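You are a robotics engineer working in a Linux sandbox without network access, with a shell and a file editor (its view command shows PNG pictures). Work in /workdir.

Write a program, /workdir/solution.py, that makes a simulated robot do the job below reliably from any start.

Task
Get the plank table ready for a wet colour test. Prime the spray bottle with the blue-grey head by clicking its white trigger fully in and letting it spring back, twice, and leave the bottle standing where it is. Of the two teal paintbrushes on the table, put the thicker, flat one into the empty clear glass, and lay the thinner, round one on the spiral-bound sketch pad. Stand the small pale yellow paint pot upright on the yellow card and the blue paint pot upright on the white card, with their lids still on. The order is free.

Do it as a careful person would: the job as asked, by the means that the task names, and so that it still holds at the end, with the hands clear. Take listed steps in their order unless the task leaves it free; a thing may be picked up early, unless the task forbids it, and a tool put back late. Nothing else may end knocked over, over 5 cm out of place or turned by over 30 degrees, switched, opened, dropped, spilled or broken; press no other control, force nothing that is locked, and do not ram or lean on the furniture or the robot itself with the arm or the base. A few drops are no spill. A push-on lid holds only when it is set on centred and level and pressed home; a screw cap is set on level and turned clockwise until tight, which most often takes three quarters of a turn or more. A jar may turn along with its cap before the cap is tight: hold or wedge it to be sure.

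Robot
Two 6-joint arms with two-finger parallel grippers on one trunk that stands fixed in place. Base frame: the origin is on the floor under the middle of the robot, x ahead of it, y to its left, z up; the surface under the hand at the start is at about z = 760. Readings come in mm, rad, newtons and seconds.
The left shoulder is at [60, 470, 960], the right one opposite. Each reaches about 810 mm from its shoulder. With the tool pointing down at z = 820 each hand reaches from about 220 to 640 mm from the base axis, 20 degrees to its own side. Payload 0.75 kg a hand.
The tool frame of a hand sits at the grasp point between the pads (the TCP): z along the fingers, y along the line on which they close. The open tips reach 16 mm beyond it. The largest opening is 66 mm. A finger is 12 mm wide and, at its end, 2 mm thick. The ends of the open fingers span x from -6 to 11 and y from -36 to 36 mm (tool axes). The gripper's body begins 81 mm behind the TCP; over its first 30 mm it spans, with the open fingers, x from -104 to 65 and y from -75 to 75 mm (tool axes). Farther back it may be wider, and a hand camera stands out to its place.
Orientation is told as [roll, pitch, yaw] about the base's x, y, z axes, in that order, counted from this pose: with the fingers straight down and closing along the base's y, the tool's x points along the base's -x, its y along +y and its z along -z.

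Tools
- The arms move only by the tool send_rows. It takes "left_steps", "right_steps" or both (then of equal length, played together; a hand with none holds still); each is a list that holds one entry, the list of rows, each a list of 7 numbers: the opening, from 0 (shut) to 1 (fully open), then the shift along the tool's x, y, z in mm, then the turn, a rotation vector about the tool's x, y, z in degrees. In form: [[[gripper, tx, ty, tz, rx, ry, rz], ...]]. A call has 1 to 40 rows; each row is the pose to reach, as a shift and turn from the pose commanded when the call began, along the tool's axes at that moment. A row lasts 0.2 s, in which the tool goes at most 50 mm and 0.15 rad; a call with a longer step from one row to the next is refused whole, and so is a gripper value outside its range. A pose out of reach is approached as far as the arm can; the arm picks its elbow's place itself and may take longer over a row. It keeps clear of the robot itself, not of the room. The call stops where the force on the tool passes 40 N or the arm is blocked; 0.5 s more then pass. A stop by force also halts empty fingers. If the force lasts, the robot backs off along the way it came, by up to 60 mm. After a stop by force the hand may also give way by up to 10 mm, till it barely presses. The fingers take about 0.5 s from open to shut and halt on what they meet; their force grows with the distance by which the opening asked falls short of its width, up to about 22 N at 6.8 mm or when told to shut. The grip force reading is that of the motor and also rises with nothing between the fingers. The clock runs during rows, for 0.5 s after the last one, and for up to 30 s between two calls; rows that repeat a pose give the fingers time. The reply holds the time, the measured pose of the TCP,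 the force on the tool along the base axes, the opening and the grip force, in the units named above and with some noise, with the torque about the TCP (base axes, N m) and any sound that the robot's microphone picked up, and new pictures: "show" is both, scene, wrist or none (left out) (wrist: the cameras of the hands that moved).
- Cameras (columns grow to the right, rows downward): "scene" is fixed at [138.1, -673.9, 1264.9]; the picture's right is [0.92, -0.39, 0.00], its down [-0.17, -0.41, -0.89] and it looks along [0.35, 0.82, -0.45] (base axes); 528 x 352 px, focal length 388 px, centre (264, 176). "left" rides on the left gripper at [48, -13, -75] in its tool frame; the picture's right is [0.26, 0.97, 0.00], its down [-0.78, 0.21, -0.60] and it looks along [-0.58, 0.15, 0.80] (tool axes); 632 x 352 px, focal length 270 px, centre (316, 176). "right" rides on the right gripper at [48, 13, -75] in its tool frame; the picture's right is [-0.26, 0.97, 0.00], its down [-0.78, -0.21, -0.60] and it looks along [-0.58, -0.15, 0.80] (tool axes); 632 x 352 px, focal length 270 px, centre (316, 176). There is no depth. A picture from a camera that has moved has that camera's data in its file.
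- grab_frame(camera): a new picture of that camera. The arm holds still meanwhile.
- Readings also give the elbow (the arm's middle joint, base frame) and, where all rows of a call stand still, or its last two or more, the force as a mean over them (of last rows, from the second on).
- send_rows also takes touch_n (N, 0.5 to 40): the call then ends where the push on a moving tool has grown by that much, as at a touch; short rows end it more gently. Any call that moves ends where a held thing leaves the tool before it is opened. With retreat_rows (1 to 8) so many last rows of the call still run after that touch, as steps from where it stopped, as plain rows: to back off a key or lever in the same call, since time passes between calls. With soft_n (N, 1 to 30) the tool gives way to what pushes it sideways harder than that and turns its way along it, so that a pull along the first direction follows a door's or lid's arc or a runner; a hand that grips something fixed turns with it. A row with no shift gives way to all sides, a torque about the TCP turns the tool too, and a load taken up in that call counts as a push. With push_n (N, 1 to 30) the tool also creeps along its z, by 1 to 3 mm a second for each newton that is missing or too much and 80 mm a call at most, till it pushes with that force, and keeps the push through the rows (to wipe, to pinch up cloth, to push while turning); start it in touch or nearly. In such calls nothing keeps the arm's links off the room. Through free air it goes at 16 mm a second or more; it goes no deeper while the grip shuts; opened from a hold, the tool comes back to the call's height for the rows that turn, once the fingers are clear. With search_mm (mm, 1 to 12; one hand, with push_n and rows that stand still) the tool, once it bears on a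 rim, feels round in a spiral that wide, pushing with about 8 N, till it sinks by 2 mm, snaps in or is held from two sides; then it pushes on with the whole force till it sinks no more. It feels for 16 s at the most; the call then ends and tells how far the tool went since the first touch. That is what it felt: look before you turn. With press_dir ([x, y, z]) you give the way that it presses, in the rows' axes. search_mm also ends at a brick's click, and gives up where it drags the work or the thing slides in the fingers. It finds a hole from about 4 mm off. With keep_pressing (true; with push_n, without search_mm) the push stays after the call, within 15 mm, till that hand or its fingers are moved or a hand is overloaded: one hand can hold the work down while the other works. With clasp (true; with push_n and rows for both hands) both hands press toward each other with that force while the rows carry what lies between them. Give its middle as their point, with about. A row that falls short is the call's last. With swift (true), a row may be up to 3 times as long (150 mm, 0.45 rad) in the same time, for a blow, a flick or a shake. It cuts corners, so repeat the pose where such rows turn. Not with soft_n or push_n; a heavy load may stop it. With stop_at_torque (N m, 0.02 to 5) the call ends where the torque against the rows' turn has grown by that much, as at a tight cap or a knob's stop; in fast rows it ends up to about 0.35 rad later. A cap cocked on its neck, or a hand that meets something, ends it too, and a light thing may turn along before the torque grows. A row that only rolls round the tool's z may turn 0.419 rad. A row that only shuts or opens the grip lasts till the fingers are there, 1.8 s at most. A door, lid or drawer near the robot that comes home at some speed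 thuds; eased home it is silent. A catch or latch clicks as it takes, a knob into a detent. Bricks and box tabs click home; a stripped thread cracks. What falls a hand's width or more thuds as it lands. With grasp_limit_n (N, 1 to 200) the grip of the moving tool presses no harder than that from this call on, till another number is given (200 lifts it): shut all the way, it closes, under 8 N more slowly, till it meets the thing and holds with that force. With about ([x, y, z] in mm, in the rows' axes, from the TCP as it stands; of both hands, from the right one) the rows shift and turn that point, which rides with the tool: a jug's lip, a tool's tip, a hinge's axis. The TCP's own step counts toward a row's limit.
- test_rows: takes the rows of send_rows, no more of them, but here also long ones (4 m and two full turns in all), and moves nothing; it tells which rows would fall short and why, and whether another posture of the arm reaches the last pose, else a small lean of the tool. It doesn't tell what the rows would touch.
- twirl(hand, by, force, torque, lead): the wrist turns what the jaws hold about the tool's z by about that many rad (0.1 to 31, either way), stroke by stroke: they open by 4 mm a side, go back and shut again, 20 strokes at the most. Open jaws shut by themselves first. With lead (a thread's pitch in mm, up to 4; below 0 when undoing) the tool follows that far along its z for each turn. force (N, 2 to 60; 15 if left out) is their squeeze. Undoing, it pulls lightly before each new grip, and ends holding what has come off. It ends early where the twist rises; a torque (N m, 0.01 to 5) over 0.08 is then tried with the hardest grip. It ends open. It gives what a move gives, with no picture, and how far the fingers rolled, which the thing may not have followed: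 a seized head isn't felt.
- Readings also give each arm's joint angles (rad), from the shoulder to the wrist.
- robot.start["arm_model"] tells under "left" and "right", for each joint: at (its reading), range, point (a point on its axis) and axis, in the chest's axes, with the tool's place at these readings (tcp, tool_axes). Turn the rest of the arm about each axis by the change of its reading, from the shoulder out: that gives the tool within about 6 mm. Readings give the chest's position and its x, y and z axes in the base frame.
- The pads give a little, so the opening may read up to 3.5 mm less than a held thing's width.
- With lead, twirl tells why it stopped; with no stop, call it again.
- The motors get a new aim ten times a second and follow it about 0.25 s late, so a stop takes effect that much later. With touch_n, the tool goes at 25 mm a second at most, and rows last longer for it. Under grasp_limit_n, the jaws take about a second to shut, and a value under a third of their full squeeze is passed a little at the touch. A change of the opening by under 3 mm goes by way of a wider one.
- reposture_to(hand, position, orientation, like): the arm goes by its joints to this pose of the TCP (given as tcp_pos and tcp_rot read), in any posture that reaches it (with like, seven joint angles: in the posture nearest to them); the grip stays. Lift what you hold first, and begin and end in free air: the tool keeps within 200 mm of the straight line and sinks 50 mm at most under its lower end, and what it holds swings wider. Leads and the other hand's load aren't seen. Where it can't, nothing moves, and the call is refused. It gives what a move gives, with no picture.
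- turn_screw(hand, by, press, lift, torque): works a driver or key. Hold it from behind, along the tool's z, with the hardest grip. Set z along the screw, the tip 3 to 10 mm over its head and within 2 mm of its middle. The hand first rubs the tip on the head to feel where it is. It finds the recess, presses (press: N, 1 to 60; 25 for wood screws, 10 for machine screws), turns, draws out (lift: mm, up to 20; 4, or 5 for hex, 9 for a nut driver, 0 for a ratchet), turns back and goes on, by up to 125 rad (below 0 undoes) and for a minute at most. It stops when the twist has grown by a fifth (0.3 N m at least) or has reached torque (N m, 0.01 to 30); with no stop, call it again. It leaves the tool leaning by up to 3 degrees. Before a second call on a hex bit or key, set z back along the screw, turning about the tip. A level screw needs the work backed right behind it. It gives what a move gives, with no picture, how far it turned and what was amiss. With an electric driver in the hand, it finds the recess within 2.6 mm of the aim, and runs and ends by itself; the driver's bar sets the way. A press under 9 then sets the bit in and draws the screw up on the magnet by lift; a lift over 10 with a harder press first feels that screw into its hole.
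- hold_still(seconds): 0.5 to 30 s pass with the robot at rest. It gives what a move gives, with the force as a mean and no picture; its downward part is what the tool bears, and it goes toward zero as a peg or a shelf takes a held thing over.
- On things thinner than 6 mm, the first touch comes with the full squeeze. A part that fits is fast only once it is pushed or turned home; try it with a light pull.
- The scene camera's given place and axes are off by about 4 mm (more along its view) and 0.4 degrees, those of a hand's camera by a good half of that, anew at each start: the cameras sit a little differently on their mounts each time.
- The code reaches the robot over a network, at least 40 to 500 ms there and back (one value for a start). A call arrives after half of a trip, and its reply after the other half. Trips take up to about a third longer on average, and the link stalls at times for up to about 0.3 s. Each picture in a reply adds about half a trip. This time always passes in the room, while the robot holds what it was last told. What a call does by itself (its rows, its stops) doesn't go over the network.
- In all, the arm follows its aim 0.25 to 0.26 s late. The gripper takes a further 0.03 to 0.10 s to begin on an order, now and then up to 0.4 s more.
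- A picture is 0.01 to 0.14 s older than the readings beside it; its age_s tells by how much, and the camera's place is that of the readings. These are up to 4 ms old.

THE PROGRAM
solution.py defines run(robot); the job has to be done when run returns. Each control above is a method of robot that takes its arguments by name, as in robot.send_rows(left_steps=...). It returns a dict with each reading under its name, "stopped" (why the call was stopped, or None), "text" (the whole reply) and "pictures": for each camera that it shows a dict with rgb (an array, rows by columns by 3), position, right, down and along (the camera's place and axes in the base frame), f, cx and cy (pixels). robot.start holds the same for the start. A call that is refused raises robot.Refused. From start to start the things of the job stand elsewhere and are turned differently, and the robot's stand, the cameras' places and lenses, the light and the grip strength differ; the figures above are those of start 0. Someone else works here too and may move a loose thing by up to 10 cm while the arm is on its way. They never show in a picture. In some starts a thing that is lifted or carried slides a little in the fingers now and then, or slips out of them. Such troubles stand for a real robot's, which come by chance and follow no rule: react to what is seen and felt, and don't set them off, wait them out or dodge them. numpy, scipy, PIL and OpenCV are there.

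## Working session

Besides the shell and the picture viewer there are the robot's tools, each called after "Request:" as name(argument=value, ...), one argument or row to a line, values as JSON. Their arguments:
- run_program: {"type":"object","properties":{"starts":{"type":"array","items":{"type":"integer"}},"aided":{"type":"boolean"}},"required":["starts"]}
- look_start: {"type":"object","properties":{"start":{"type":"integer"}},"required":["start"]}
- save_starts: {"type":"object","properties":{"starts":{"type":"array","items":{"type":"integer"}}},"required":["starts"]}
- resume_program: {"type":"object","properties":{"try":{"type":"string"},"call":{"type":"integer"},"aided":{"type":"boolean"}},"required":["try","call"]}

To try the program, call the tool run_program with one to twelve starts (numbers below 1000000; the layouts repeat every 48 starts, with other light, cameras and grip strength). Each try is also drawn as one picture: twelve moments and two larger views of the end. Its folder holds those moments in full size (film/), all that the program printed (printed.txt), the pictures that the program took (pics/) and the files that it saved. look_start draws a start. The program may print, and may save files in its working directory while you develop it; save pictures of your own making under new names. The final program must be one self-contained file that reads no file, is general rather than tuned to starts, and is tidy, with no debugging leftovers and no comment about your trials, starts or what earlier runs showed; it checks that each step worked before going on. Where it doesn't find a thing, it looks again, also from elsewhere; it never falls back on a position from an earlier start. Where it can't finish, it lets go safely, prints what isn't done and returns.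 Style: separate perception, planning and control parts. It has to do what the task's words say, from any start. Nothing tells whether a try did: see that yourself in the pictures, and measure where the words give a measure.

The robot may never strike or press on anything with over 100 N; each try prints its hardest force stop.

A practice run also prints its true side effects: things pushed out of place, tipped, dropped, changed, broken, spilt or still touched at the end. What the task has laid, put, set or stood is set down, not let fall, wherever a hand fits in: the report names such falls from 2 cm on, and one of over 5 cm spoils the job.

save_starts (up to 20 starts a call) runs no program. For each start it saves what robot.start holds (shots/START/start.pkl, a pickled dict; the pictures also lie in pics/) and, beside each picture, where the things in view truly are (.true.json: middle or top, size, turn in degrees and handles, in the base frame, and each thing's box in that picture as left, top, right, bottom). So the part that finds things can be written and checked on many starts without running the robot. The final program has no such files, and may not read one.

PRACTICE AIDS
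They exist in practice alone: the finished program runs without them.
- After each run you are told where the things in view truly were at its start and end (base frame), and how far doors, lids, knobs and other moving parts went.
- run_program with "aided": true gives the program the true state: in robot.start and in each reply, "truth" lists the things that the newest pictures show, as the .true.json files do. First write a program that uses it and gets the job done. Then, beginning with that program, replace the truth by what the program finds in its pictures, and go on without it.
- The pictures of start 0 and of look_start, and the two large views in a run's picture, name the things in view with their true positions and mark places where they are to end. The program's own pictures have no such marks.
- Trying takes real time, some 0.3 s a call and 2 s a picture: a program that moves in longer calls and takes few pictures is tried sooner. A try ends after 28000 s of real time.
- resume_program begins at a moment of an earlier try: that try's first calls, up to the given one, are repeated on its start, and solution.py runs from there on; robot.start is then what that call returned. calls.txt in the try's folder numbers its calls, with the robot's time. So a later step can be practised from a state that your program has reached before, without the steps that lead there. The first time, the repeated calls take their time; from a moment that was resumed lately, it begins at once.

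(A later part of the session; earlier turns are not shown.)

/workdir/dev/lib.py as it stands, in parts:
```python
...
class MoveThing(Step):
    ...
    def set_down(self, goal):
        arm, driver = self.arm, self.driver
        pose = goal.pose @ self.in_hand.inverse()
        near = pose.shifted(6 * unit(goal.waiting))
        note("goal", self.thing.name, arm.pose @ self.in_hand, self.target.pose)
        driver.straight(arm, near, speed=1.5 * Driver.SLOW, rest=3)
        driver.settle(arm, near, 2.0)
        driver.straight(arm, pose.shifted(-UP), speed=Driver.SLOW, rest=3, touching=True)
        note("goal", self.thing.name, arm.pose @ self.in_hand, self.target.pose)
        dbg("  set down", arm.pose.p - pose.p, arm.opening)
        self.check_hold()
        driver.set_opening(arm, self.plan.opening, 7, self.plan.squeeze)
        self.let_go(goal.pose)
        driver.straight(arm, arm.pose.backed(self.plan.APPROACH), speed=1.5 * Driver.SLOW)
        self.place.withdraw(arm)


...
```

Request:
run_program(
  starts=[6,7,9,10,11,12],
  aided=true,
)

```text
start 6: the program crashed; ended at 477 s after 175 calls; force stops 0; side effects: none; picture: runs/012_start6/film.png
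truly, at the start (base frame, mm): spray bottle trigger middle [485.0, 128.0, 928.0], turned to -0.0 degrees (shut 0.0, open 20.0); flat paintbrush middle [423.0, 357.0, 767.0], turned 38.0 degrees; mixing glass middle [649.0, 213.0, 797.0], turned -142.0 degrees; round paintbrush middle [397.0, -163.0, 764.0], turned 27.0 degrees; sketch pad middle [634.0, -112.0, 769.0], turned -102.0 degrees; paint pot middle [450.0, 250.0, 770.0], turned 90.0 degrees; painting card middle [390.0, 230.0, 760.0], turned 90.0 degrees; paint pot middle [470.0, -40.0, 770.0], turned 90.0 degrees; painting card middle [390.0, 46.0, 760.0], turned 86.0 degrees; paint pot lid middle [450.0, 250.0, 781.0], turned 90.0 degrees; water spray bottle middle [485.0, 101.0, 864.0], turned 90.0 degrees; paint pot lid middle [470.0, -40.0, 781.0], turned 90.0 degrees; paint pot lid middle [420.0, -265.0, 781.0], turned -69.0 degrees; paint pot middle [420.0, -265.0, 770.0], turned -69.0 degrees; paint pot lid middle [455.0, -330.0, 781.0], turned -136.0 degrees; paint pot middle [455.0, -330.0, 770.0], turned -136.0 degrees
truly, at the end (base frame, mm): spray bottle trigger middle [476.0, 126.0, 928.0], turned to -0.0 degrees (shut 0.0, open 20.0); flat paintbrush middle [655.0, 183.0, 848.0], turned -76.0 degrees; mixing glass middle [649.0, 213.0, 797.0], turned -142.0 degrees; round paintbrush middle [624.0, -110.0, 776.0], turned -55.0 degrees; sketch pad middle [634.0, -112.0, 769.0], turned -102.0 degrees; paint pot middle [389.0, 230.0, 771.0], turned 91.0 degrees; painting card middle [391.0, 230.0, 760.0], turned 90.0 degrees; paint pot middle [391.0, 47.0, 771.0], turned 101.0 degrees; painting card middle [390.0, 46.0, 760.0], turned 86.0 degrees; ink pad middle [415.0, -545.0, 766.0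], turned 94.0 degrees; paint pot lid middle [450.0, -450.0, 781.0], turned 90.0 degrees; paint pot lid middle [425.0, -390.0, 781.0], turned 157.0 degrees; paint pot middle [450.0, -450.0, 770.0], turned 90.0 degrees; paint pot middle [425.0, -390.0, 770.0], turned 157.0 degrees; sponge middle [420.0, -720.0, 776.0]; paint pot lid middle [455.0, -330.0, 781.0], turned -136.0 degrees
truly, parts that move: spray bottle trigger turns from 0 (shut) to 20 (open) degrees: -0 at the start, -0 to 20 on the way, -0 at the end; top page turns from 0 (shut) to 182 (open) degrees: -0 at the start, -0 to -0 on the way, -0 at the end; sharpener crank turns from 0 (shut) to 360 (open) degrees: 0 at the start, 0 to 0 on the way, 0 at the end
All steps are done.
Traceback (most recent call last):
  File "solution.py", line 2031, in run
    _pickle.dump((out, _NOTES), open('log.pkl', 'wb'))
    ~~~~~~~~~~~~^^^^^^^^^^^^^^^^^^^^^^^^^^^^^^^^^^^^^^
_pickle.PicklingError: Can't pickle <class '<run_path>.Pose'>: import of module '<run_path>' failed

start 7: the program crashed; ended at 521 s after 172 calls; force stops 0; side effects: none; picture: runs/012_start7/film.png
truly, at the start (base frame, mm): spray bottle trigger middle [485.0, 78.0, 928.0], turned to -0.0 degrees (shut 0.0, open 20.0); flat paintbrush middle [391.0, 304.0, 767.0], turned 33.0 degrees; mixing glass middle [659.0, 110.0, 797.0], turned 110.0 degrees; round paintbrush middle [398.0, -255.0, 764.0], turned -10.0 degrees; sketch pad middle [634.0, -155.0, 769.0], turned 157.0 degrees; paint pot middle [450.0, 200.0, 770.0], turned 90.0 degrees; painting card middle [390.0, 180.0, 760.0], turned 90.0 degrees; paint pot middle [470.0, -90.0, 770.0], turned 90.0 degrees; painting card middle [442.0, -168.0, 760.0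], turned 5.0 degrees; water spray bottle middle [485.0, 51.0, 864.0], turned 90.0 degrees; paint pot lid middle [470.0, -90.0, 781.0], turned 90.0 degrees; paint pot lid middle [450.0, 200.0, 781.0], turned 90.0 degrees; paint pot lid middle [420.0, -315.0, 781.0], turned -69.0 degrees; paint pot middle [420.0, -315.0, 770.0], turned -69.0 degrees; paint pot lid middle [455.0, -380.0, 781.0], turned -136.0 degrees; top page middle [636.0, -154.0, 772.0], turned to -0.0 degrees (shut 0.0, open 182.0)
truly, at the end (base frame, mm): spray bottle trigger middle [481.0, 78.0, 928.0], turned to -0.0 degrees (shut 0.0, open 20.0); flat paintbrush middle [672.0, 82.0, 847.0], turned -63.0 degrees; mixing glass middle [659.0, 110.0, 797.0], turned 110.0 degrees; round paintbrush middle [636.0, -148.0, 776.0], turned -67.0 degrees; sketch pad middle [632.0, -156.0, 769.0], turned 157.0 degrees; paint pot middle [391.0, 181.0, 771.0], turned 91.0 degrees; painting card middle [390.0, 180.0, 760.0], turned 90.0 degrees; paint pot middle [444.0, -166.0, 771.0], turned 80.0 degrees; painting card middle [442.0, -168.0, 760.0], turned 5.0 degrees; paint pot lid middle [450.0, -500.0, 781.0], turned 90.0 degrees; paint pot lid middle [425.0, -440.0, 781.0], turned 157.0 degrees; paint pot middle [450.0, -500.0, 770.0], turned 90.0 degrees; paint pot middle [425.0, -440.0, 770.0], turned 157.0 degrees; ink pad middle [415.0, -595.0, 766.0], turned 94.0 degrees; paint pot lid middle [455.0, -380.0, 781.0], turned -136.0 degrees; paint pot middle [455.0, -380.0, 770.0], turned -136.0 degrees
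truly, parts that move: spray bottle trigger turns from 0 (shut) to 20 (open) degrees: -0 at the start, -0 to 20 on the way, -0 at the end; top page turns from 0 (shut) to 182 (open) degrees: -0 at the start, -0 to -0 on the way, -0 at the end
All steps are done.
Traceback (most recent call last):
  File "solution.py", line 2031, in run
    _pickle.dump((out, _NOTES), open('log.pkl', 'wb'))
    ~~~~~~~~~~~~^^^^^^^^^^^^^^^^^^^^^^^^^^^^^^^^^^^^^^
_pickle.PicklingError: Can't pickle <class '<run_path>.Pose'>: import of module '<run_path>' failed

start 9: the program crashed; ended at 446 s after 163 calls; force stops 0; side effects: none; picture: runs/012_start9/film.png
truly, at the start (base frame, mm): spray bottle trigger middle [485.0, 78.0, 928.0], turned to -0.0 degrees (shut 0.0, open 20.0); flat paintbrush middle [435.0, 284.0, 767.0], turned -20.0 degrees; mixing glass middle [585.0, 281.0, 797.0], turned 157.0 degrees; round paintbrush middle [358.0, -283.0, 764.0], turned 82.0 degrees; sketch pad middle [559.0, -182.0, 769.0], turned -180.0 degrees; paint pot middle [450.0, 200.0, 770.0], turned 90.0 degrees; painting card middle [390.0, 180.0, 760.0], turned 90.0 degrees; paint pot middle [470.0, -90.0, 770.0], turned 90.0 degrees; painting card middle [393.0, -15.0, 760.0], turned -95.0 degrees; paint pot lid middle [450.0, 200.0, 781.0], turned 90.0 degrees; paint pot lid middle [470.0, -90.0, 781.0], turned 90.0 degrees; water spray bottle middle [485.0, 51.0, 864.0], turned 90.0 degrees; paint pot lid middle [420.0, -315.0, 781.0], turned -69.0 degrees; paint pot middle [420.0, -315.0, 770.0], turned -69.0 degrees; top page middle [560.0, -180.0, 772.0], turned to -0.0 degrees (shut 0.0, open 182.0); paint pot lid middle [455.0, -380.0, 781.0], turned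 -136.0 degrees
truly, at the end (base frame, mm): spray bottle trigger middle [480.0, 77.0, 928.0], turned to -0.0 degrees (shut 0.0, open 20.0); flat paintbrush middle [584.0, 250.0, 848.0], turned -91.0 degrees; mixing glass middle [585.0, 281.0, 797.0], turned 157.0 degrees; round paintbrush middle [559.0, -176.0, 776.0], turned 133.0 degrees; sketch pad middle [561.0, -180.0, 769.0], turned 180.0 degrees; paint pot middle [391.0, 181.0, 771.0], turned 91.0 degrees; painting card middle [390.0, 180.0, 760.0], turned 90.0 degrees; paint pot middle [392.0, -16.0, 771.0], turned 70.0 degrees; painting card middle [393.0, -15.0, 760.0], turned -95.0 degrees; paint pot lid middle [450.0, -500.0, 781.0], turned 90.0 degrees; paint pot lid middle [425.0, -440.0, 781.0], turned 157.0 degrees; ink pad middle [415.0, -595.0, 766.0], turned 94.0 degrees; paint pot middle [450.0, -500.0, 770.0], turned 90.0 degrees; paint pot middle [425.0, -440.0, 770.0], turned 157.0 degrees; paint pot lid middle [455.0, -380.0, 781.0], turned -136.0 degrees; paint pot middle [455.0, -380.0, 770.0], turned -136.0 degrees
truly, parts that move: spray bottle trigger turns from 0 (shut) to 20 (open) degrees: -0 at the start, -0 to 20 on the way, -0 at the end; top page turns from 0 (shut) to 182 (open) degrees: -0 at the start, -0 to -0 on the way, -0 at the end; sharpener crank turns from 0 (shut) to 360 (open) degrees: 0 at the start, 0 to 0 on the way, 0 at the end; shavings drawer slides from 0 (shut) to 48 (open) mm: 0 at the start, 0 to 0 on the way, 0 at the end
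All steps are done.
Traceback (most recent call last):
  File "solution.py", line 2031, in run
    _pickle.dump((out, _NOTES), open('log.pkl', 'wb'))
    ~~~~~~~~~~~~^^^^^^^^^^^^^^^^^^^^^^^^^^^^^^^^^^^^^^
_pickle.PicklingError: Can't pickle <class '<run_path>.Pose'>: import of module '<run_path>' failed

start 10: the program crashed; ended at 568 s after 183 calls; force stops 0; side effects: mister was pushed out of place; picture: runs/012_start10/film.png
truly, at the start (base frame, mm): spray bottle trigger middle [535.0, 128.0, 928.0], turned to -0.0 degrees (shut 0.0, open 20.0); flat paintbrush middle [502.0, 345.0, 767.0], turned -56.0 degrees; mixing glass middle [712.0, 228.0, 797.0], turned -134.0 degrees; round paintbrush middle [503.0, -180.0, 764.0], turned 143.0 degrees; sketch pad middle [609.0, -132.0, 769.0], turned -180.0 degrees; paint pot middle [500.0, 250.0, 770.0], turned 90.0 degrees; painting card middle [424.0, 299.0, 760.0], turned 85.0 degrees; paint pot middle [520.0, -40.0, 770.0], turned 90.0 degrees; painting card middle [428.0, -32.0, 760.0], turned 75.0 degrees; water spray bottle middle [535.0, 101.0, 864.0], turned 90.0 degrees; paint pot lid middle [500.0, 250.0, 781.0], turned 90.0 degrees; paint pot lid middle [520.0, -40.0, 781.0], turned 90.0 degrees; paint pot lid middle [470.0, -265.0, 781.0], turned -69.0 degrees; paint pot middle [470.0, -265.0, 770.0], turned -69.0 degrees; paint pot lid middle [505.0, -330.0, 781.0], turned -136.0 degrees; paint pot middle [505.0, -330.0, 770.0], turned -136.0 degrees
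truly, at the end (base frame, mm): flat paintbrush middle [729.0, 202.0, 848.0], turned -60.0 degrees; mixing glass middle [712.0, 228.0, 797.0], turned -134.0 degrees; round paintbrush middle [605.0, -133.0, 776.0], turned -134.0 degrees; sketch pad middle [609.0, -133.0, 769.0], turned -180.0 degrees; paint pot middle [426.0, 300.0, 771.0], turned 81.0 degrees; painting card middle [424.0, 299.0, 760.0], turned 85.0 degrees; paint pot middle [432.0, -27.0, 771.0], turned 90.0 degrees; painting card middle [428.0, -32.0, 760.0], turned 75.0 degrees; ink pad middle [465.0, -545.0, 766.0], turned 94.0 degrees; paint pot lid middle [500.0, -450.0, 781.0], turned 90.0 degrees; paint pot lid middle [475.0, -390.0, 781.0], turned 157.0 degrees; paint pot middle [500.0, -450.0, 770.0], turned 90.0 degrees; paint pot middle [475.0, -390.0, 770.0], turned 157.0 degrees; paint pot lid middle [426.0, 300.0, 781.0], turned 81.0 degrees; sponge middle [470.0, -720.0, 776.0]; paint pot lid middle [505.0, -330.0, 781.0], turned -136.0 degrees
truly, parts that move: spray bottle trigger turns from 0 (shut) to 20 (open) degrees: -0 at the start, -0 to 20 on the way, -0 at the end; top page turns from 0 (shut) to 182 (open) degrees: -0 at the start, -0 to -0 on the way, -0 at the end; sharpener crank turns from 0 (shut) to 360 (open) degrees: 0 at the start, 0 to 0 on the way, 0 at the end
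All steps are done.
Traceback (most recent call last):
  File "solution.py", line 2031, in run
    _pickle.dump((out, _NOTES), open('log.pkl', 'wb'))
    ~~~~~~~~~~~~^^^^^^^^^^^^^^^^^^^^^^^^^^^^^^^^^^^^^^
_pickle.PicklingError: Can't pickle <class '<run_path>.Pose'>: import of module '<run_path>' failed

start 11: the program crashed; ended at 491 s after 176 calls; force stops 0; side effects: none; picture: runs/012_start11/film.png
truly, at the start (base frame, mm): spray bottle trigger middle [535.0, 78.0, 928.0], turned to -0.0 degrees (shut 0.0, open 20.0); flat paintbrush middle [483.0, 279.0, 767.0], turned 7.0 degrees; mixing glass middle [692.0, 234.0, 797.0], turned -36.0 degrees; round paintbrush middle [503.0, -230.0, 764.0], turned 143.0 degrees; sketch pad middle [609.0, -182.0, 769.0], turned -180.0 degrees; paint pot middle [500.0, 200.0, 770.0], turned 90.0 degrees; painting card middle [440.0, 180.0, 760.0], turned 90.0 degrees; paint pot middle [520.0, -90.0, 770.0], turned 90.0 degrees; painting card middle [440.0, -100.0, 760.0], turned 90.0 degrees; paint pot lid middle [520.0, -90.0, 781.0], turned 90.0 degrees; water spray bottle middle [535.0, 51.0, 864.0], turned 90.0 degrees; paint pot lid middle [470.0, -315.0, 781.0], turned -69.0 degrees; paint pot middle [470.0, -315.0, 770.0], turned -69.0 degrees; paint pot lid middle [500.0, 200.0, 781.0], turned 90.0 degrees; top page middle [610.0, -180.0, 772.0], turned to -0.0 degrees (shut 0.0, open 182.0); paint pot lid middle [505.0, -380.0, 781.0], turned -136.0 degrees
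truly, at the end (base frame, mm): spray bottle trigger middle [528.0, 75.0, 928.0], turned to -0.0 degrees (shut 0.0, open 20.0); flat paintbrush middle [722.0, 242.0, 848.0], turned 13.0 degrees; mixing glass middle [692.0, 234.0, 797.0], turned -36.0 degrees; round paintbrush middle [604.0, -182.0, 776.0], turned -134.0 degrees; sketch pad middle [609.0, -182.0, 769.0], turned -180.0 degrees; paint pot middle [438.0, 178.0, 771.0], turned 92.0 degrees; painting card middle [440.0, 180.0, 760.0], turned 90.0 degrees; paint pot middle [444.0, -99.0, 771.0], turned 105.0 degrees; painting card middle [440.0, -100.0, 760.0], turned 90.0 degrees; paint pot lid middle [475.0, -440.0, 781.0], turned 157.0 degrees; paint pot lid middle [500.0, -500.0, 781.0], turned 90.0 degrees; ink pad middle [465.0, -595.0, 766.0], turned 94.0 degrees; paint pot middle [475.0, -440.0, 770.0], turned 157.0 degrees; paint pot middle [500.0, -500.0, 770.0], turned 90.0 degrees; paint pot lid middle [505.0, -380.0, 781.0], turned -136.0 degrees; paint pot middle [505.0, -380.0, 770.0], turned -136.0 degrees
truly, parts that move: spray bottle trigger turns from 0 (shut) to 20 (open) degrees: -0 at the start, -0 to 20 on the way, -0 at the end; top page turns from 0 (shut) to 182 (open) degrees: -0 at the start, -0 to -0 on the way, -0 at the end; sharpener crank turns from 0 (shut) to 360 (open) degrees: 0 at the start, 0 to 0 on the way, 0 at the end
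All steps are done.
Traceback (most recent call last):
  File "solution.py", line 2031, in run
    _pickle.dump((out, _NOTES), open('log.pkl', 'wb'))
    ~~~~~~~~~~~~^^^^^^^^^^^^^^^^^^^^^^^^^^^^^^^^^^^^^^
_pickle.PicklingError: Can't pickle <class '<run_path>.Pose'>: import of module '<run_path>' failed

start 12: the program crashed; ended at 1049 s after 379 calls; force stops 0; side effects: none; picture: runs/012_start12/film.png
truly, at the start (base frame, mm): spray bottle trigger middle [485.0, 78.0, 928.0], turned to -0.0 degrees (shut 0.0, open 20.0); flat paintbrush middle [528.0, 317.0, 767.0], turned 168.0 degrees; mixing glass middle [583.0, 215.0, 797.0], turned -23.0 degrees; round paintbrush middle [354.0, -279.0, 764.0], turned 93.0 degrees; sketch pad middle [620.0, -147.0, 769.0], turned 179.0 degrees; paint pot middle [450.0, 200.0, 770.0], turned 90.0 degrees; painting card middle [390.0, 180.0, 760.0], turned 90.0 degrees; paint pot middle [470.0, -90.0, 770.0], turned 90.0 degrees; painting card middle [390.0, -100.0, 760.0], turned 90.0 degrees; paint pot lid middle [470.0, -90.0, 781.0], turned 90.0 degrees; water spray bottle middle [485.0, 51.0, 864.0], turned 90.0 degrees; paint pot lid middle [420.0, -315.0, 781.0], turned -69.0 degrees; paint pot middle [420.0, -315.0, 770.0], turned -69.0 degrees; paint pot lid middle [450.0, 200.0, 781.0], turned 90.0 degrees; paint pot lid middle [455.0, -380.0, 781.0], turned -136.0 degrees; paint pot middle [455.0, -380.0, 770.0], turned -136.0 degrees
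truly, at the end (base frame, mm): spray bottle trigger middle [480.0, 78.0, 928.0], turned to -0.0 degrees (shut 0.0, open 20.0); flat paintbrush middle [544.0, 307.0, 767.0], turned 169.0 degrees; mixing glass middle [583.0, 215.0, 797.0], turned -23.0 degrees; round paintbrush middle [620.0, -142.0, 776.0], turned -136.0 degrees; sketch pad middle [619.0, -147.0, 769.0], turned 179.0 degrees; paint pot middle [391.0, 181.0, 771.0], turned 90.0 degrees; painting card middle [390.0, 180.0, 760.0], turned 90.0 degrees; paint pot middle [388.0, -101.0, 771.0], turned 92.0 degrees; painting card middle [387.0, -103.0, 760.0], turned 90.0 degrees; paint pot lid middle [450.0, -500.0, 781.0], turned 90.0 degrees; paint pot lid middle [425.0, -440.0, 781.0], turned 157.0 degrees; paint pot middle [450.0, -500.0, 770.0], turned 90.0 degrees; ink pad middle [415.0, -595.0, 766.0], turned 94.0 degrees; paint pot middle [425.0, -440.0, 770.0], turned 157.0 degrees; paint pot lid middle [455.0, -380.0, 781.0], turned -136.0 degrees; paint pot middle [455.0, -380.0, 770.0], turned -136.0 degrees
truly, parts that move: spray bottle trigger turns from 0 (shut) to 20 (open) degrees: -0 at the start, -0 to 20 on the way, -0 at the end; top page turns from 0 (shut) to 182 (open) degrees: -0 at the start, -0 to -0 on the way, -0 at the end; sharpener crank turns from 0 (shut) to 360 (open) degrees: 0 at the start, 0 to 0 on the way, 0 at the end
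Setback in the step to put the flat brush into the glass: the flat brush has turned in the fingers.
Setback in the step to put the flat brush into the glass: the flat brush has turned in the fingers.
Setback in the step to put the flat brush into the glass: the flat brush has turned in the fingers.
Setback in the step to put the flat brush into the glass: the flat brush has turned in the fingers.
Setback in the step to put the flat brush into the glass: the flat brush has turned in the fingers.
Setback in the step to put the flat brush into the glass: the flat brush has turned in the fingers.
Setback in the step to put the flat brush into the glass: the flat brush has turned in the fingers.
Setback in the step to put the flat brush into the glass: the flat brush has turned in the fingers.
Not done: put the flat brush into the glass.
Traceback (most recent call last):
  File "solution.py", line 2031, in run
    _pickle.dump((out, _NOTES), open('log.pkl', 'wb'))
    ~~~~~~~~~~~~^^^^^^^^^^^^^^^^^^^^^^^^^^^^^^^^^^^^^^
_pickle.PicklingError: Can't pickle <class '<run_path>.Pose'>: import of module '<run_path>' failed
```

```bash
cd /workdir; sed -i 's/note("goal", self.thing.name, arm.pose @ self.in_hand, self.target.pose)/note("goal", self.thing.name, vars(arm.pose @ self.in_hand), vars(self.target.pose))/' src/p6_job.py; grep -n "spray bottle\|at bottle\|pressed\|!!\|=====" runs/012_start10/dbg.txt | grep -v survey | cut -c1-150; echo; grep "aloft\|grasped\|set down" runs/012_start12/dbg.txt | head -20; grep -h "aloft" runs/012_start{6,7,9,10,11}/dbg.txt; ls runs/012_start12/pics | sed -n 60,140p | grep png | tr '\n' ' '
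```

```text
37:[20] ===== prime the spray bottle twice
38:[20] view ['spray bottle'] left 1.6
44:[23]   found spray bottle (array([537.5,  86.5, 760. ]), 91, 'moved', array([-0.5,  0.9,  0. ]))
45:[23] approach spray bottle left 2.1
50:[27]   found spray bottle (array([538. ,  87.2, 760. ]), 91, 'moved', array([0.5, 0.8, 0. ]))
55:[29]   found spray bottle (array([537.6,  87.5, 760. ]), 90, 'moved', array([-0.4,  0.2,  0. ]))
58:[31]   at bottle [0.2 0.7 0.1]
59:[32] !! t=92.0 stopped=None heard=click
60:[32]   pressed 48.6 32.8
64:[34]   found spray bottle (array([536.1,  89.4, 760. ]), 94, 'moved', array([-1.5,  1.9,  0. ]))
65:[35] !! t=101.8 stopped=None heard=click
66:[35]   pressed 44.1 17.8
68:[37] view ['spray bottle'] left 1.9
73:[40]   found spray bottle (array([508.8, 106.2, 760. ]), 143, 'moved', array([-27.4,  16.9,   0. ]))
74:[40] view ['spray bottle'] left 2.1
79:[42]   found spray bottle None
80:[42] view ['spray bottle'] right 2.3
85:[48]   found spray bottle None
140:[68] view ['spray bottle'] left 1.5
146:[71]   found spray bottle (array([509.5, 106.1, 760. ]), 144, 'moved', array([ 0.8, -0.1,  0. ]))
147:[71] ===== stand the yellow pot on the yellow card
178:[87] ===== stand the blue pot on the white card
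208:[108] ===== lay the round brush on the sketch pad
243:[129] ===== put the flat brush into the glass
282:[160] ===== final check
283:[160] view ['spray bottle'] left 1.7
287:[162]   found spray bottle (array([509.1, 105.1, 760. ]), 144, 'moved', array([-0.4, -1. ,  0. ]))

[55]   grasped 39.2 9.2 [0.3 1.5 2.1]
[60]   set down [-0.7  0.2  0.3] 39.2
[75]   grasped 38.3 7.6 [-0.2  2.1  3.9]
[83]   set down [0.4 0.2 0.5] 38.3
[95]   grasped 5.2 32.7 [-0.1  0.  -0.4]
[104]   set down [ 0.1 -0.6  0.1] 5.1
[120]   grasped 10.4 33.2 [2.  1.1 2.3]
[129]       aloft [-2.6 12.4] -0.02
[137]   set down [0.8 0.2 0.7] 10.0
[148]   grasped 10.8 21.6 [-0.3 -0.1  1.7]
[157]       aloft [21.8  7.7] -0.02
[165]   set down [-0.6 -1.2  1. ] 10.8
[176]   grasped 10.5 33.7 [ 0.7 -0.5  0.6]
[185]       aloft [24.4  1.5] -0.01
[193]   set down [-0.  -0.2  0.2] 10.2
[204]   grasped 10.6 21.7 [-0.1 -0.   1.6]
[213]       aloft [16.7  0.8] 0.0
[221]   set down [-0.6 -0.4  0.3] 10.6
[244]       aloft [55.  39.5  9.4] -0.25
[253]   grasped 10.7 21.3 [0.5 0.6 0.9]
[135]       aloft [-0.2 -0.9] 0.4
[150]       aloft [279.7  34.   24.7] 0.56
[173]       aloft [283.8  34.8  27.3] 0.52
[133]       aloft [3.9 0.4] 0.35
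[149]       aloft [295.6  30.5  20.8] 0.55
[170]       aloft [295.3  35.8  27.8] 0.44
[127]       aloft [ 1.1 -0.4] 0.32
[140]       aloft [264.7  33.2  24.7] 0.53
[160]       aloft [265.   33.   25.6] 0.54
[148]       aloft [2.4 0.8] 0.39
[160]       aloft [303.4  37.2  28.2] 0.53
[181]       aloft [302.5  34.   24.2] 0.61
[136]       aloft [ 0.6 -0.9] 0.25
[152]       aloft [15. 32. 26.] 0.5
[174]       aloft [11.2 37.  28.6] 0.54
091_right.png 096_scene.png 097_scene.png 098_right.png 099_scene.png 100_scene.png 101_scene.png 102_scene.png 103_scene.png 107_right.png 110_right.png 112_right.png 116_scene.png 117_scene.png 118_scene.png 119_scene.png 120_scene.png 121_scene.png 122_scene.png 123_right.png 124_scene.png 125_scene.png 130_right.png 136_left.png 138_left.png 143_scene.png 144_scene.png 145_scene.png 146_scene.png 147_scene.png 151_right.png 152_left.png 157_scene.png 158_scene.png 159_scene.png 160_scene.png 161_scene.png 166_left.png 168_left.png 173_scene.png 174_scene.png 
```

View /workdir/runs/012_start10/film.png

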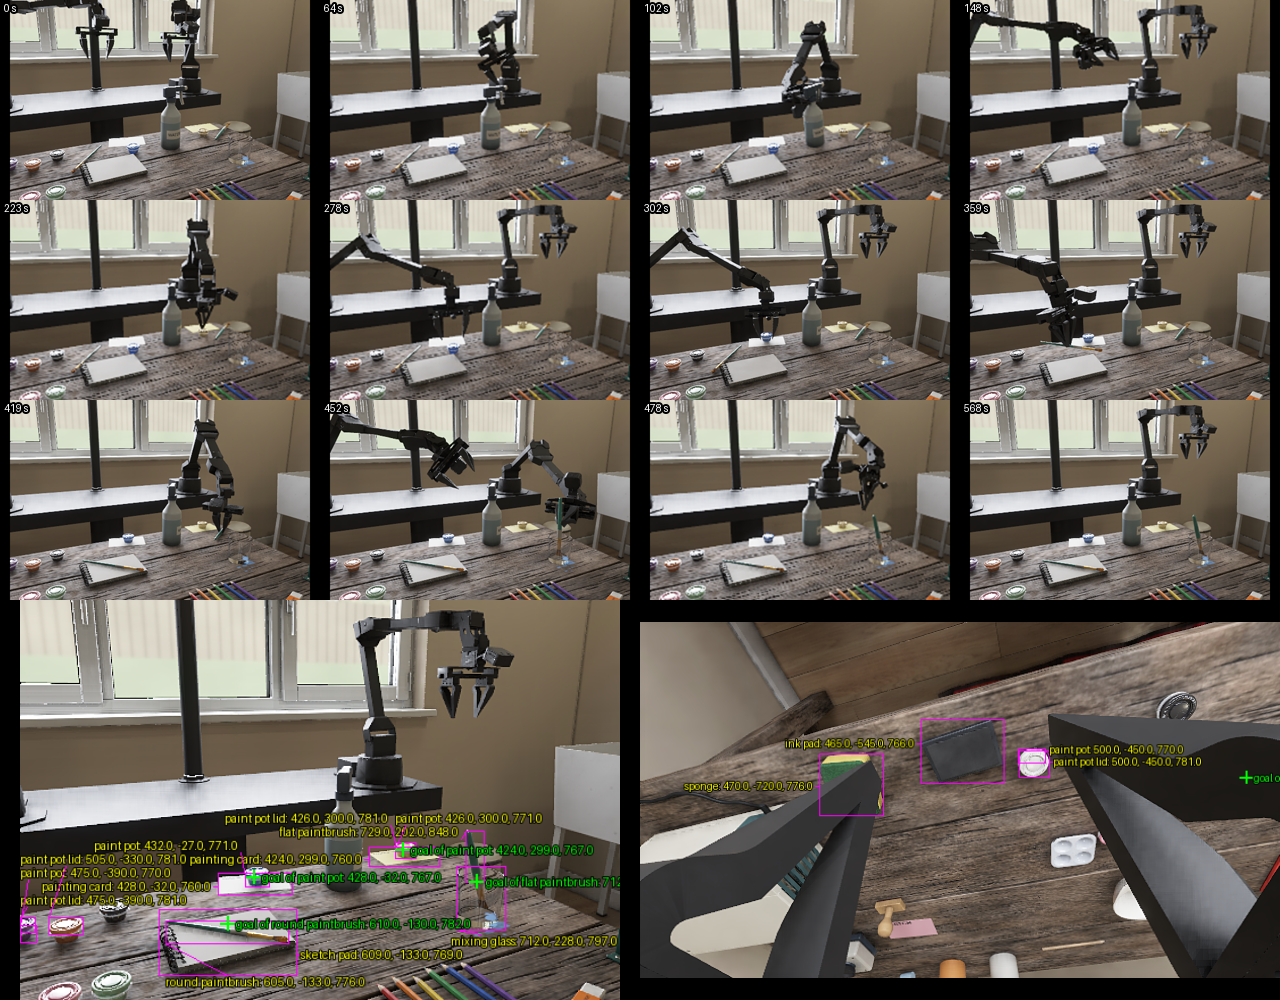

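```bash
cd /workdir; ls; wc -l src/*.py; cat src/p0_head.py src/p1_geometry.py
```

```text
dev
pics
runs
shots
solution.py
src
start0
   21 src/p0_head.py
  170 src/p1_geometry.py
  383 src/p2_locate.py
  443 src/p3_detect.py
  328 src/p4_plan.py
  195 src/p5_control.py
  450 src/p6_job.py
 1990 total
"""Gets the plank table ready for a wet colour test.

Parts, in this order:
  geometry    poses, the arms' kinematics and the sizes of the things
  perception  locating the hand cameras on the table's grain, and finding the things
  planning    viewing, gripping and placing poses that are in reach and keep clear
  control     moving the soft arms to true poses
  job         the five steps, each checked and repeated if need be

Lengths are in mm and angles in rad; places are in the base frame.
"""
import re
from dataclasses import dataclass
from itertools import product

import cv2
import numpy as np
from scipy import ndimage
from scipy.spatial import KDTree
from scipy.spatial.transform import Rotation


# ======================================================================================
# Geometry
# ======================================================================================

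HANDS = ("left", "right")
X_AXIS, Y_AXIS, UP = np.eye(3)
DEG = np.pi / 180
TABLE_Z = 760.0
FULL_OPENING = 66.0
FULL_SQUEEZE = 200
TOOL_DOWN = np.diag([-1.0, 1.0, -1.0])


def norm(v):
    return np.linalg.norm(v, axis=-1)


def unit(v):
    return v / np.maximum(norm(v), 1e-9)[..., None]


def wrap(angle, period=2 * np.pi):
    return (angle + period / 2) % period - period / 2


def heading(angle):
    return np.array([np.cos(angle), np.sin(angle), 0.0])


def azimuth(v):
    return np.arctan2(v[1], v[0])


def at_height(xy, z):
    xy = np.asarray(xy, float)[..., :2]
    return np.concatenate([xy, np.broadcast_to(z, xy.shape[:-1])[..., None]], axis=-1)


def turn(rotation_vector):
    return cv2.Rodrigues(np.asarray(rotation_vector, float))[0]


def turn_vector(rotation):
    return Rotation.from_matrix(rotation).as_rotvec()


def skew(v):
    return np.cross(np.eye(3), np.asarray(v)[..., None, :])


def tool_rotation(roll=0.0, pitch=0.0, yaw=0.0):
    return turn(UP * yaw) @ turn(Y_AXIS * pitch) @ turn(X_AXIS * roll) @ TOOL_DOWN


@dataclass
class Pose:
    """A place p and the axes there, which are the columns of R."""
    p: np.ndarray
    R: np.ndarray

    def __matmul__(self, other):
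        return Pose(self.p + self.R @ other.p, self.R @ other.R)

    def inverse(self):
        return Pose(-self.p @ self.R, self.R.T)

    def to_base(self, points):
        return points @ self.R.T + self.p

    def to_local(self, points):
        return (points - self.p) @ self.R

    def shifted(self, shift):
        return Pose(self.p + shift, self.R)

    def backed(self, distance):
        return self.shifted(-distance * self.R[:, 2])

    def plus(self, twist):
        return Pose(self.p + twist[:3], turn(twist[3:]) @ self.R)

    def minus(self, other):
        return np.r_[self.p - other.p, turn_vector(self.R @ other.R.T)]


def flat_pose(xy, yaw=0.0, z=TABLE_Z):
    return Pose(at_height(xy, z), turn(UP * yaw))


def circle(radius, z=0.0, count=16):
    return np.array([radius * heading(a) + z * UP for a in np.arange(count) * 2 * np.pi / count])


def lattice(xs, ys, zs=(0.0,)):
    return np.array(list(product(xs, ys, zs)), float)


def distance_between(first, second, points):
    """How far some points of a thing are apart between two of its poses, at the most."""
    return KDTree(first.to_base(points)).query(second.to_base(points))[0].max()


BALL = unit(np.delete(lattice(*[(-1, 0, 1)] * 3), 13, axis=0))


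class Kinematics:
    """An arm with a turning base, two links and a three-joint wrist, sized from the model."""

    MOVING_JOINTS = [0, 1, 3, 4, 5, 6]
    FLANGE_TO_TOOL = np.array([[0.0, 0.0, 1.0], [0.0, 1.0, 0.0], [-1.0, 0.0, 0.0]])

    def __init__(self, model, chest):
        point, axis, at, limits = (np.array(model[key])[self.MOVING_JOINTS]
                                   for key in ("point", "axis", "at", "range"))
        shoulder, elbow, wrist, tcp = point[1], point[2], point[4], np.array(model["tcp"])
        self.signs = np.sign([axis[0, 2], 1, 1, axis[3] @ (wrist - elbow), 1,
                              axis[5] @ (tcp - wrist)])
        self.low, self.high = np.sort(limits * self.signs[:, None]).T
        self.shoulder = chest.to_base(shoulder)
        self.upper, self.fore, self.hand = norm(np.diff([shoulder, elbow, wrist, tcp], axis=0))
        ahead = heading(at[0] * self.signs[0]) @ (elbow - shoulder)
        self.upper_lean = np.arctan2(ahead, (elbow - shoulder)[2]) - at[1]

    def chain(self, q):
        """The joints' places and axes, and the tool's pose."""
        base = turn(UP * q[0])
        lean = q[1] + self.upper_lean
        elbow = self.shoulder + self.upper * base @ [np.sin(lean), 0.0, np.cos(lean)]
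        fore = base @ turn(Y_AXIS * (q[1] + q[2] - np.pi / 2))
        wrist = elbow + self.fore * fore[:, 0]
        flange = fore @ turn(X_AXIS * q[3]) @ turn(Y_AXIS * q[4])
        points = np.array([self.shoulder, self.shoulder, elbow, wrist, wrist, wrist])
        axes = np.array([UP, base[:, 1], base[:, 1], fore[:, 0], flange[:, 1], flange[:, 0]])
        tool = Pose(wrist + self.hand * flange[:, 0],
                    flange @ turn(X_AXIS * q[5]) @ self.FLANGE_TO_TOOL)
        return points, axes, tool

    def forward(self, q):
        return self.chain(q)[2]

    def jacobian(self, q, point):
        points, axes, _ = self.chain(q)
        return np.hstack([np.cross(axes, point - points), axes]).T

    def gravity_load(self, q):
        """Roughly the torque (N m) that the arm's weight puts on each joint."""
        points, axes, tool = self.chain(q)
        centres = np.array([points[1:3].mean(0), points[2:4].mean(0),
                            tool.to_base(np.array([-15.0, 0.0, -130.0]))])
        weights = np.array([[8, 8, 9], [8, 8, 9], [0, 8, 9], [0, 0, 9], [0, 0, 9], [0, 0, 9]])
        levers = weights @ centres - weights.sum(1)[:, None] * points
        return np.sum(np.cross(levers, -UP) * axes, axis=1) / 1000

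    def inverse(self, pose):
        """Joint angles with the elbow up and the wrist bent forward; None if too far."""
        to_wrist = pose.p - self.hand * pose.R[:, 2] - self.shoulder
        span = norm(to_wrist)
        if not 100 < span < self.upper + self.fore:
            return None
        swing = azimuth(to_wrist)
        bend = np.arccos((span ** 2 - self.upper ** 2 - self.fore ** 2)
                         / (2 * self.upper * self.fore))
        lean = (np.arctan2(norm(to_wrist[:2]), to_wrist[2])
                - np.arcsin(self.fore * np.sin(bend) / span))
        fore = turn(UP * swing) @ turn(Y_AXIS * (lean + bend - np.pi / 2))
        m = fore.T @ pose.R @ self.FLANGE_TO_TOOL.T
        return np.array([swing, lean - self.upper_lean, bend + self.upper_lean,
                         np.arctan2(m[1, 0], -m[2, 0]), np.arccos(np.clip(m[0, 0], -1, 1)),
                         np.arctan2(m[0, 1], m[0, 2])])
```

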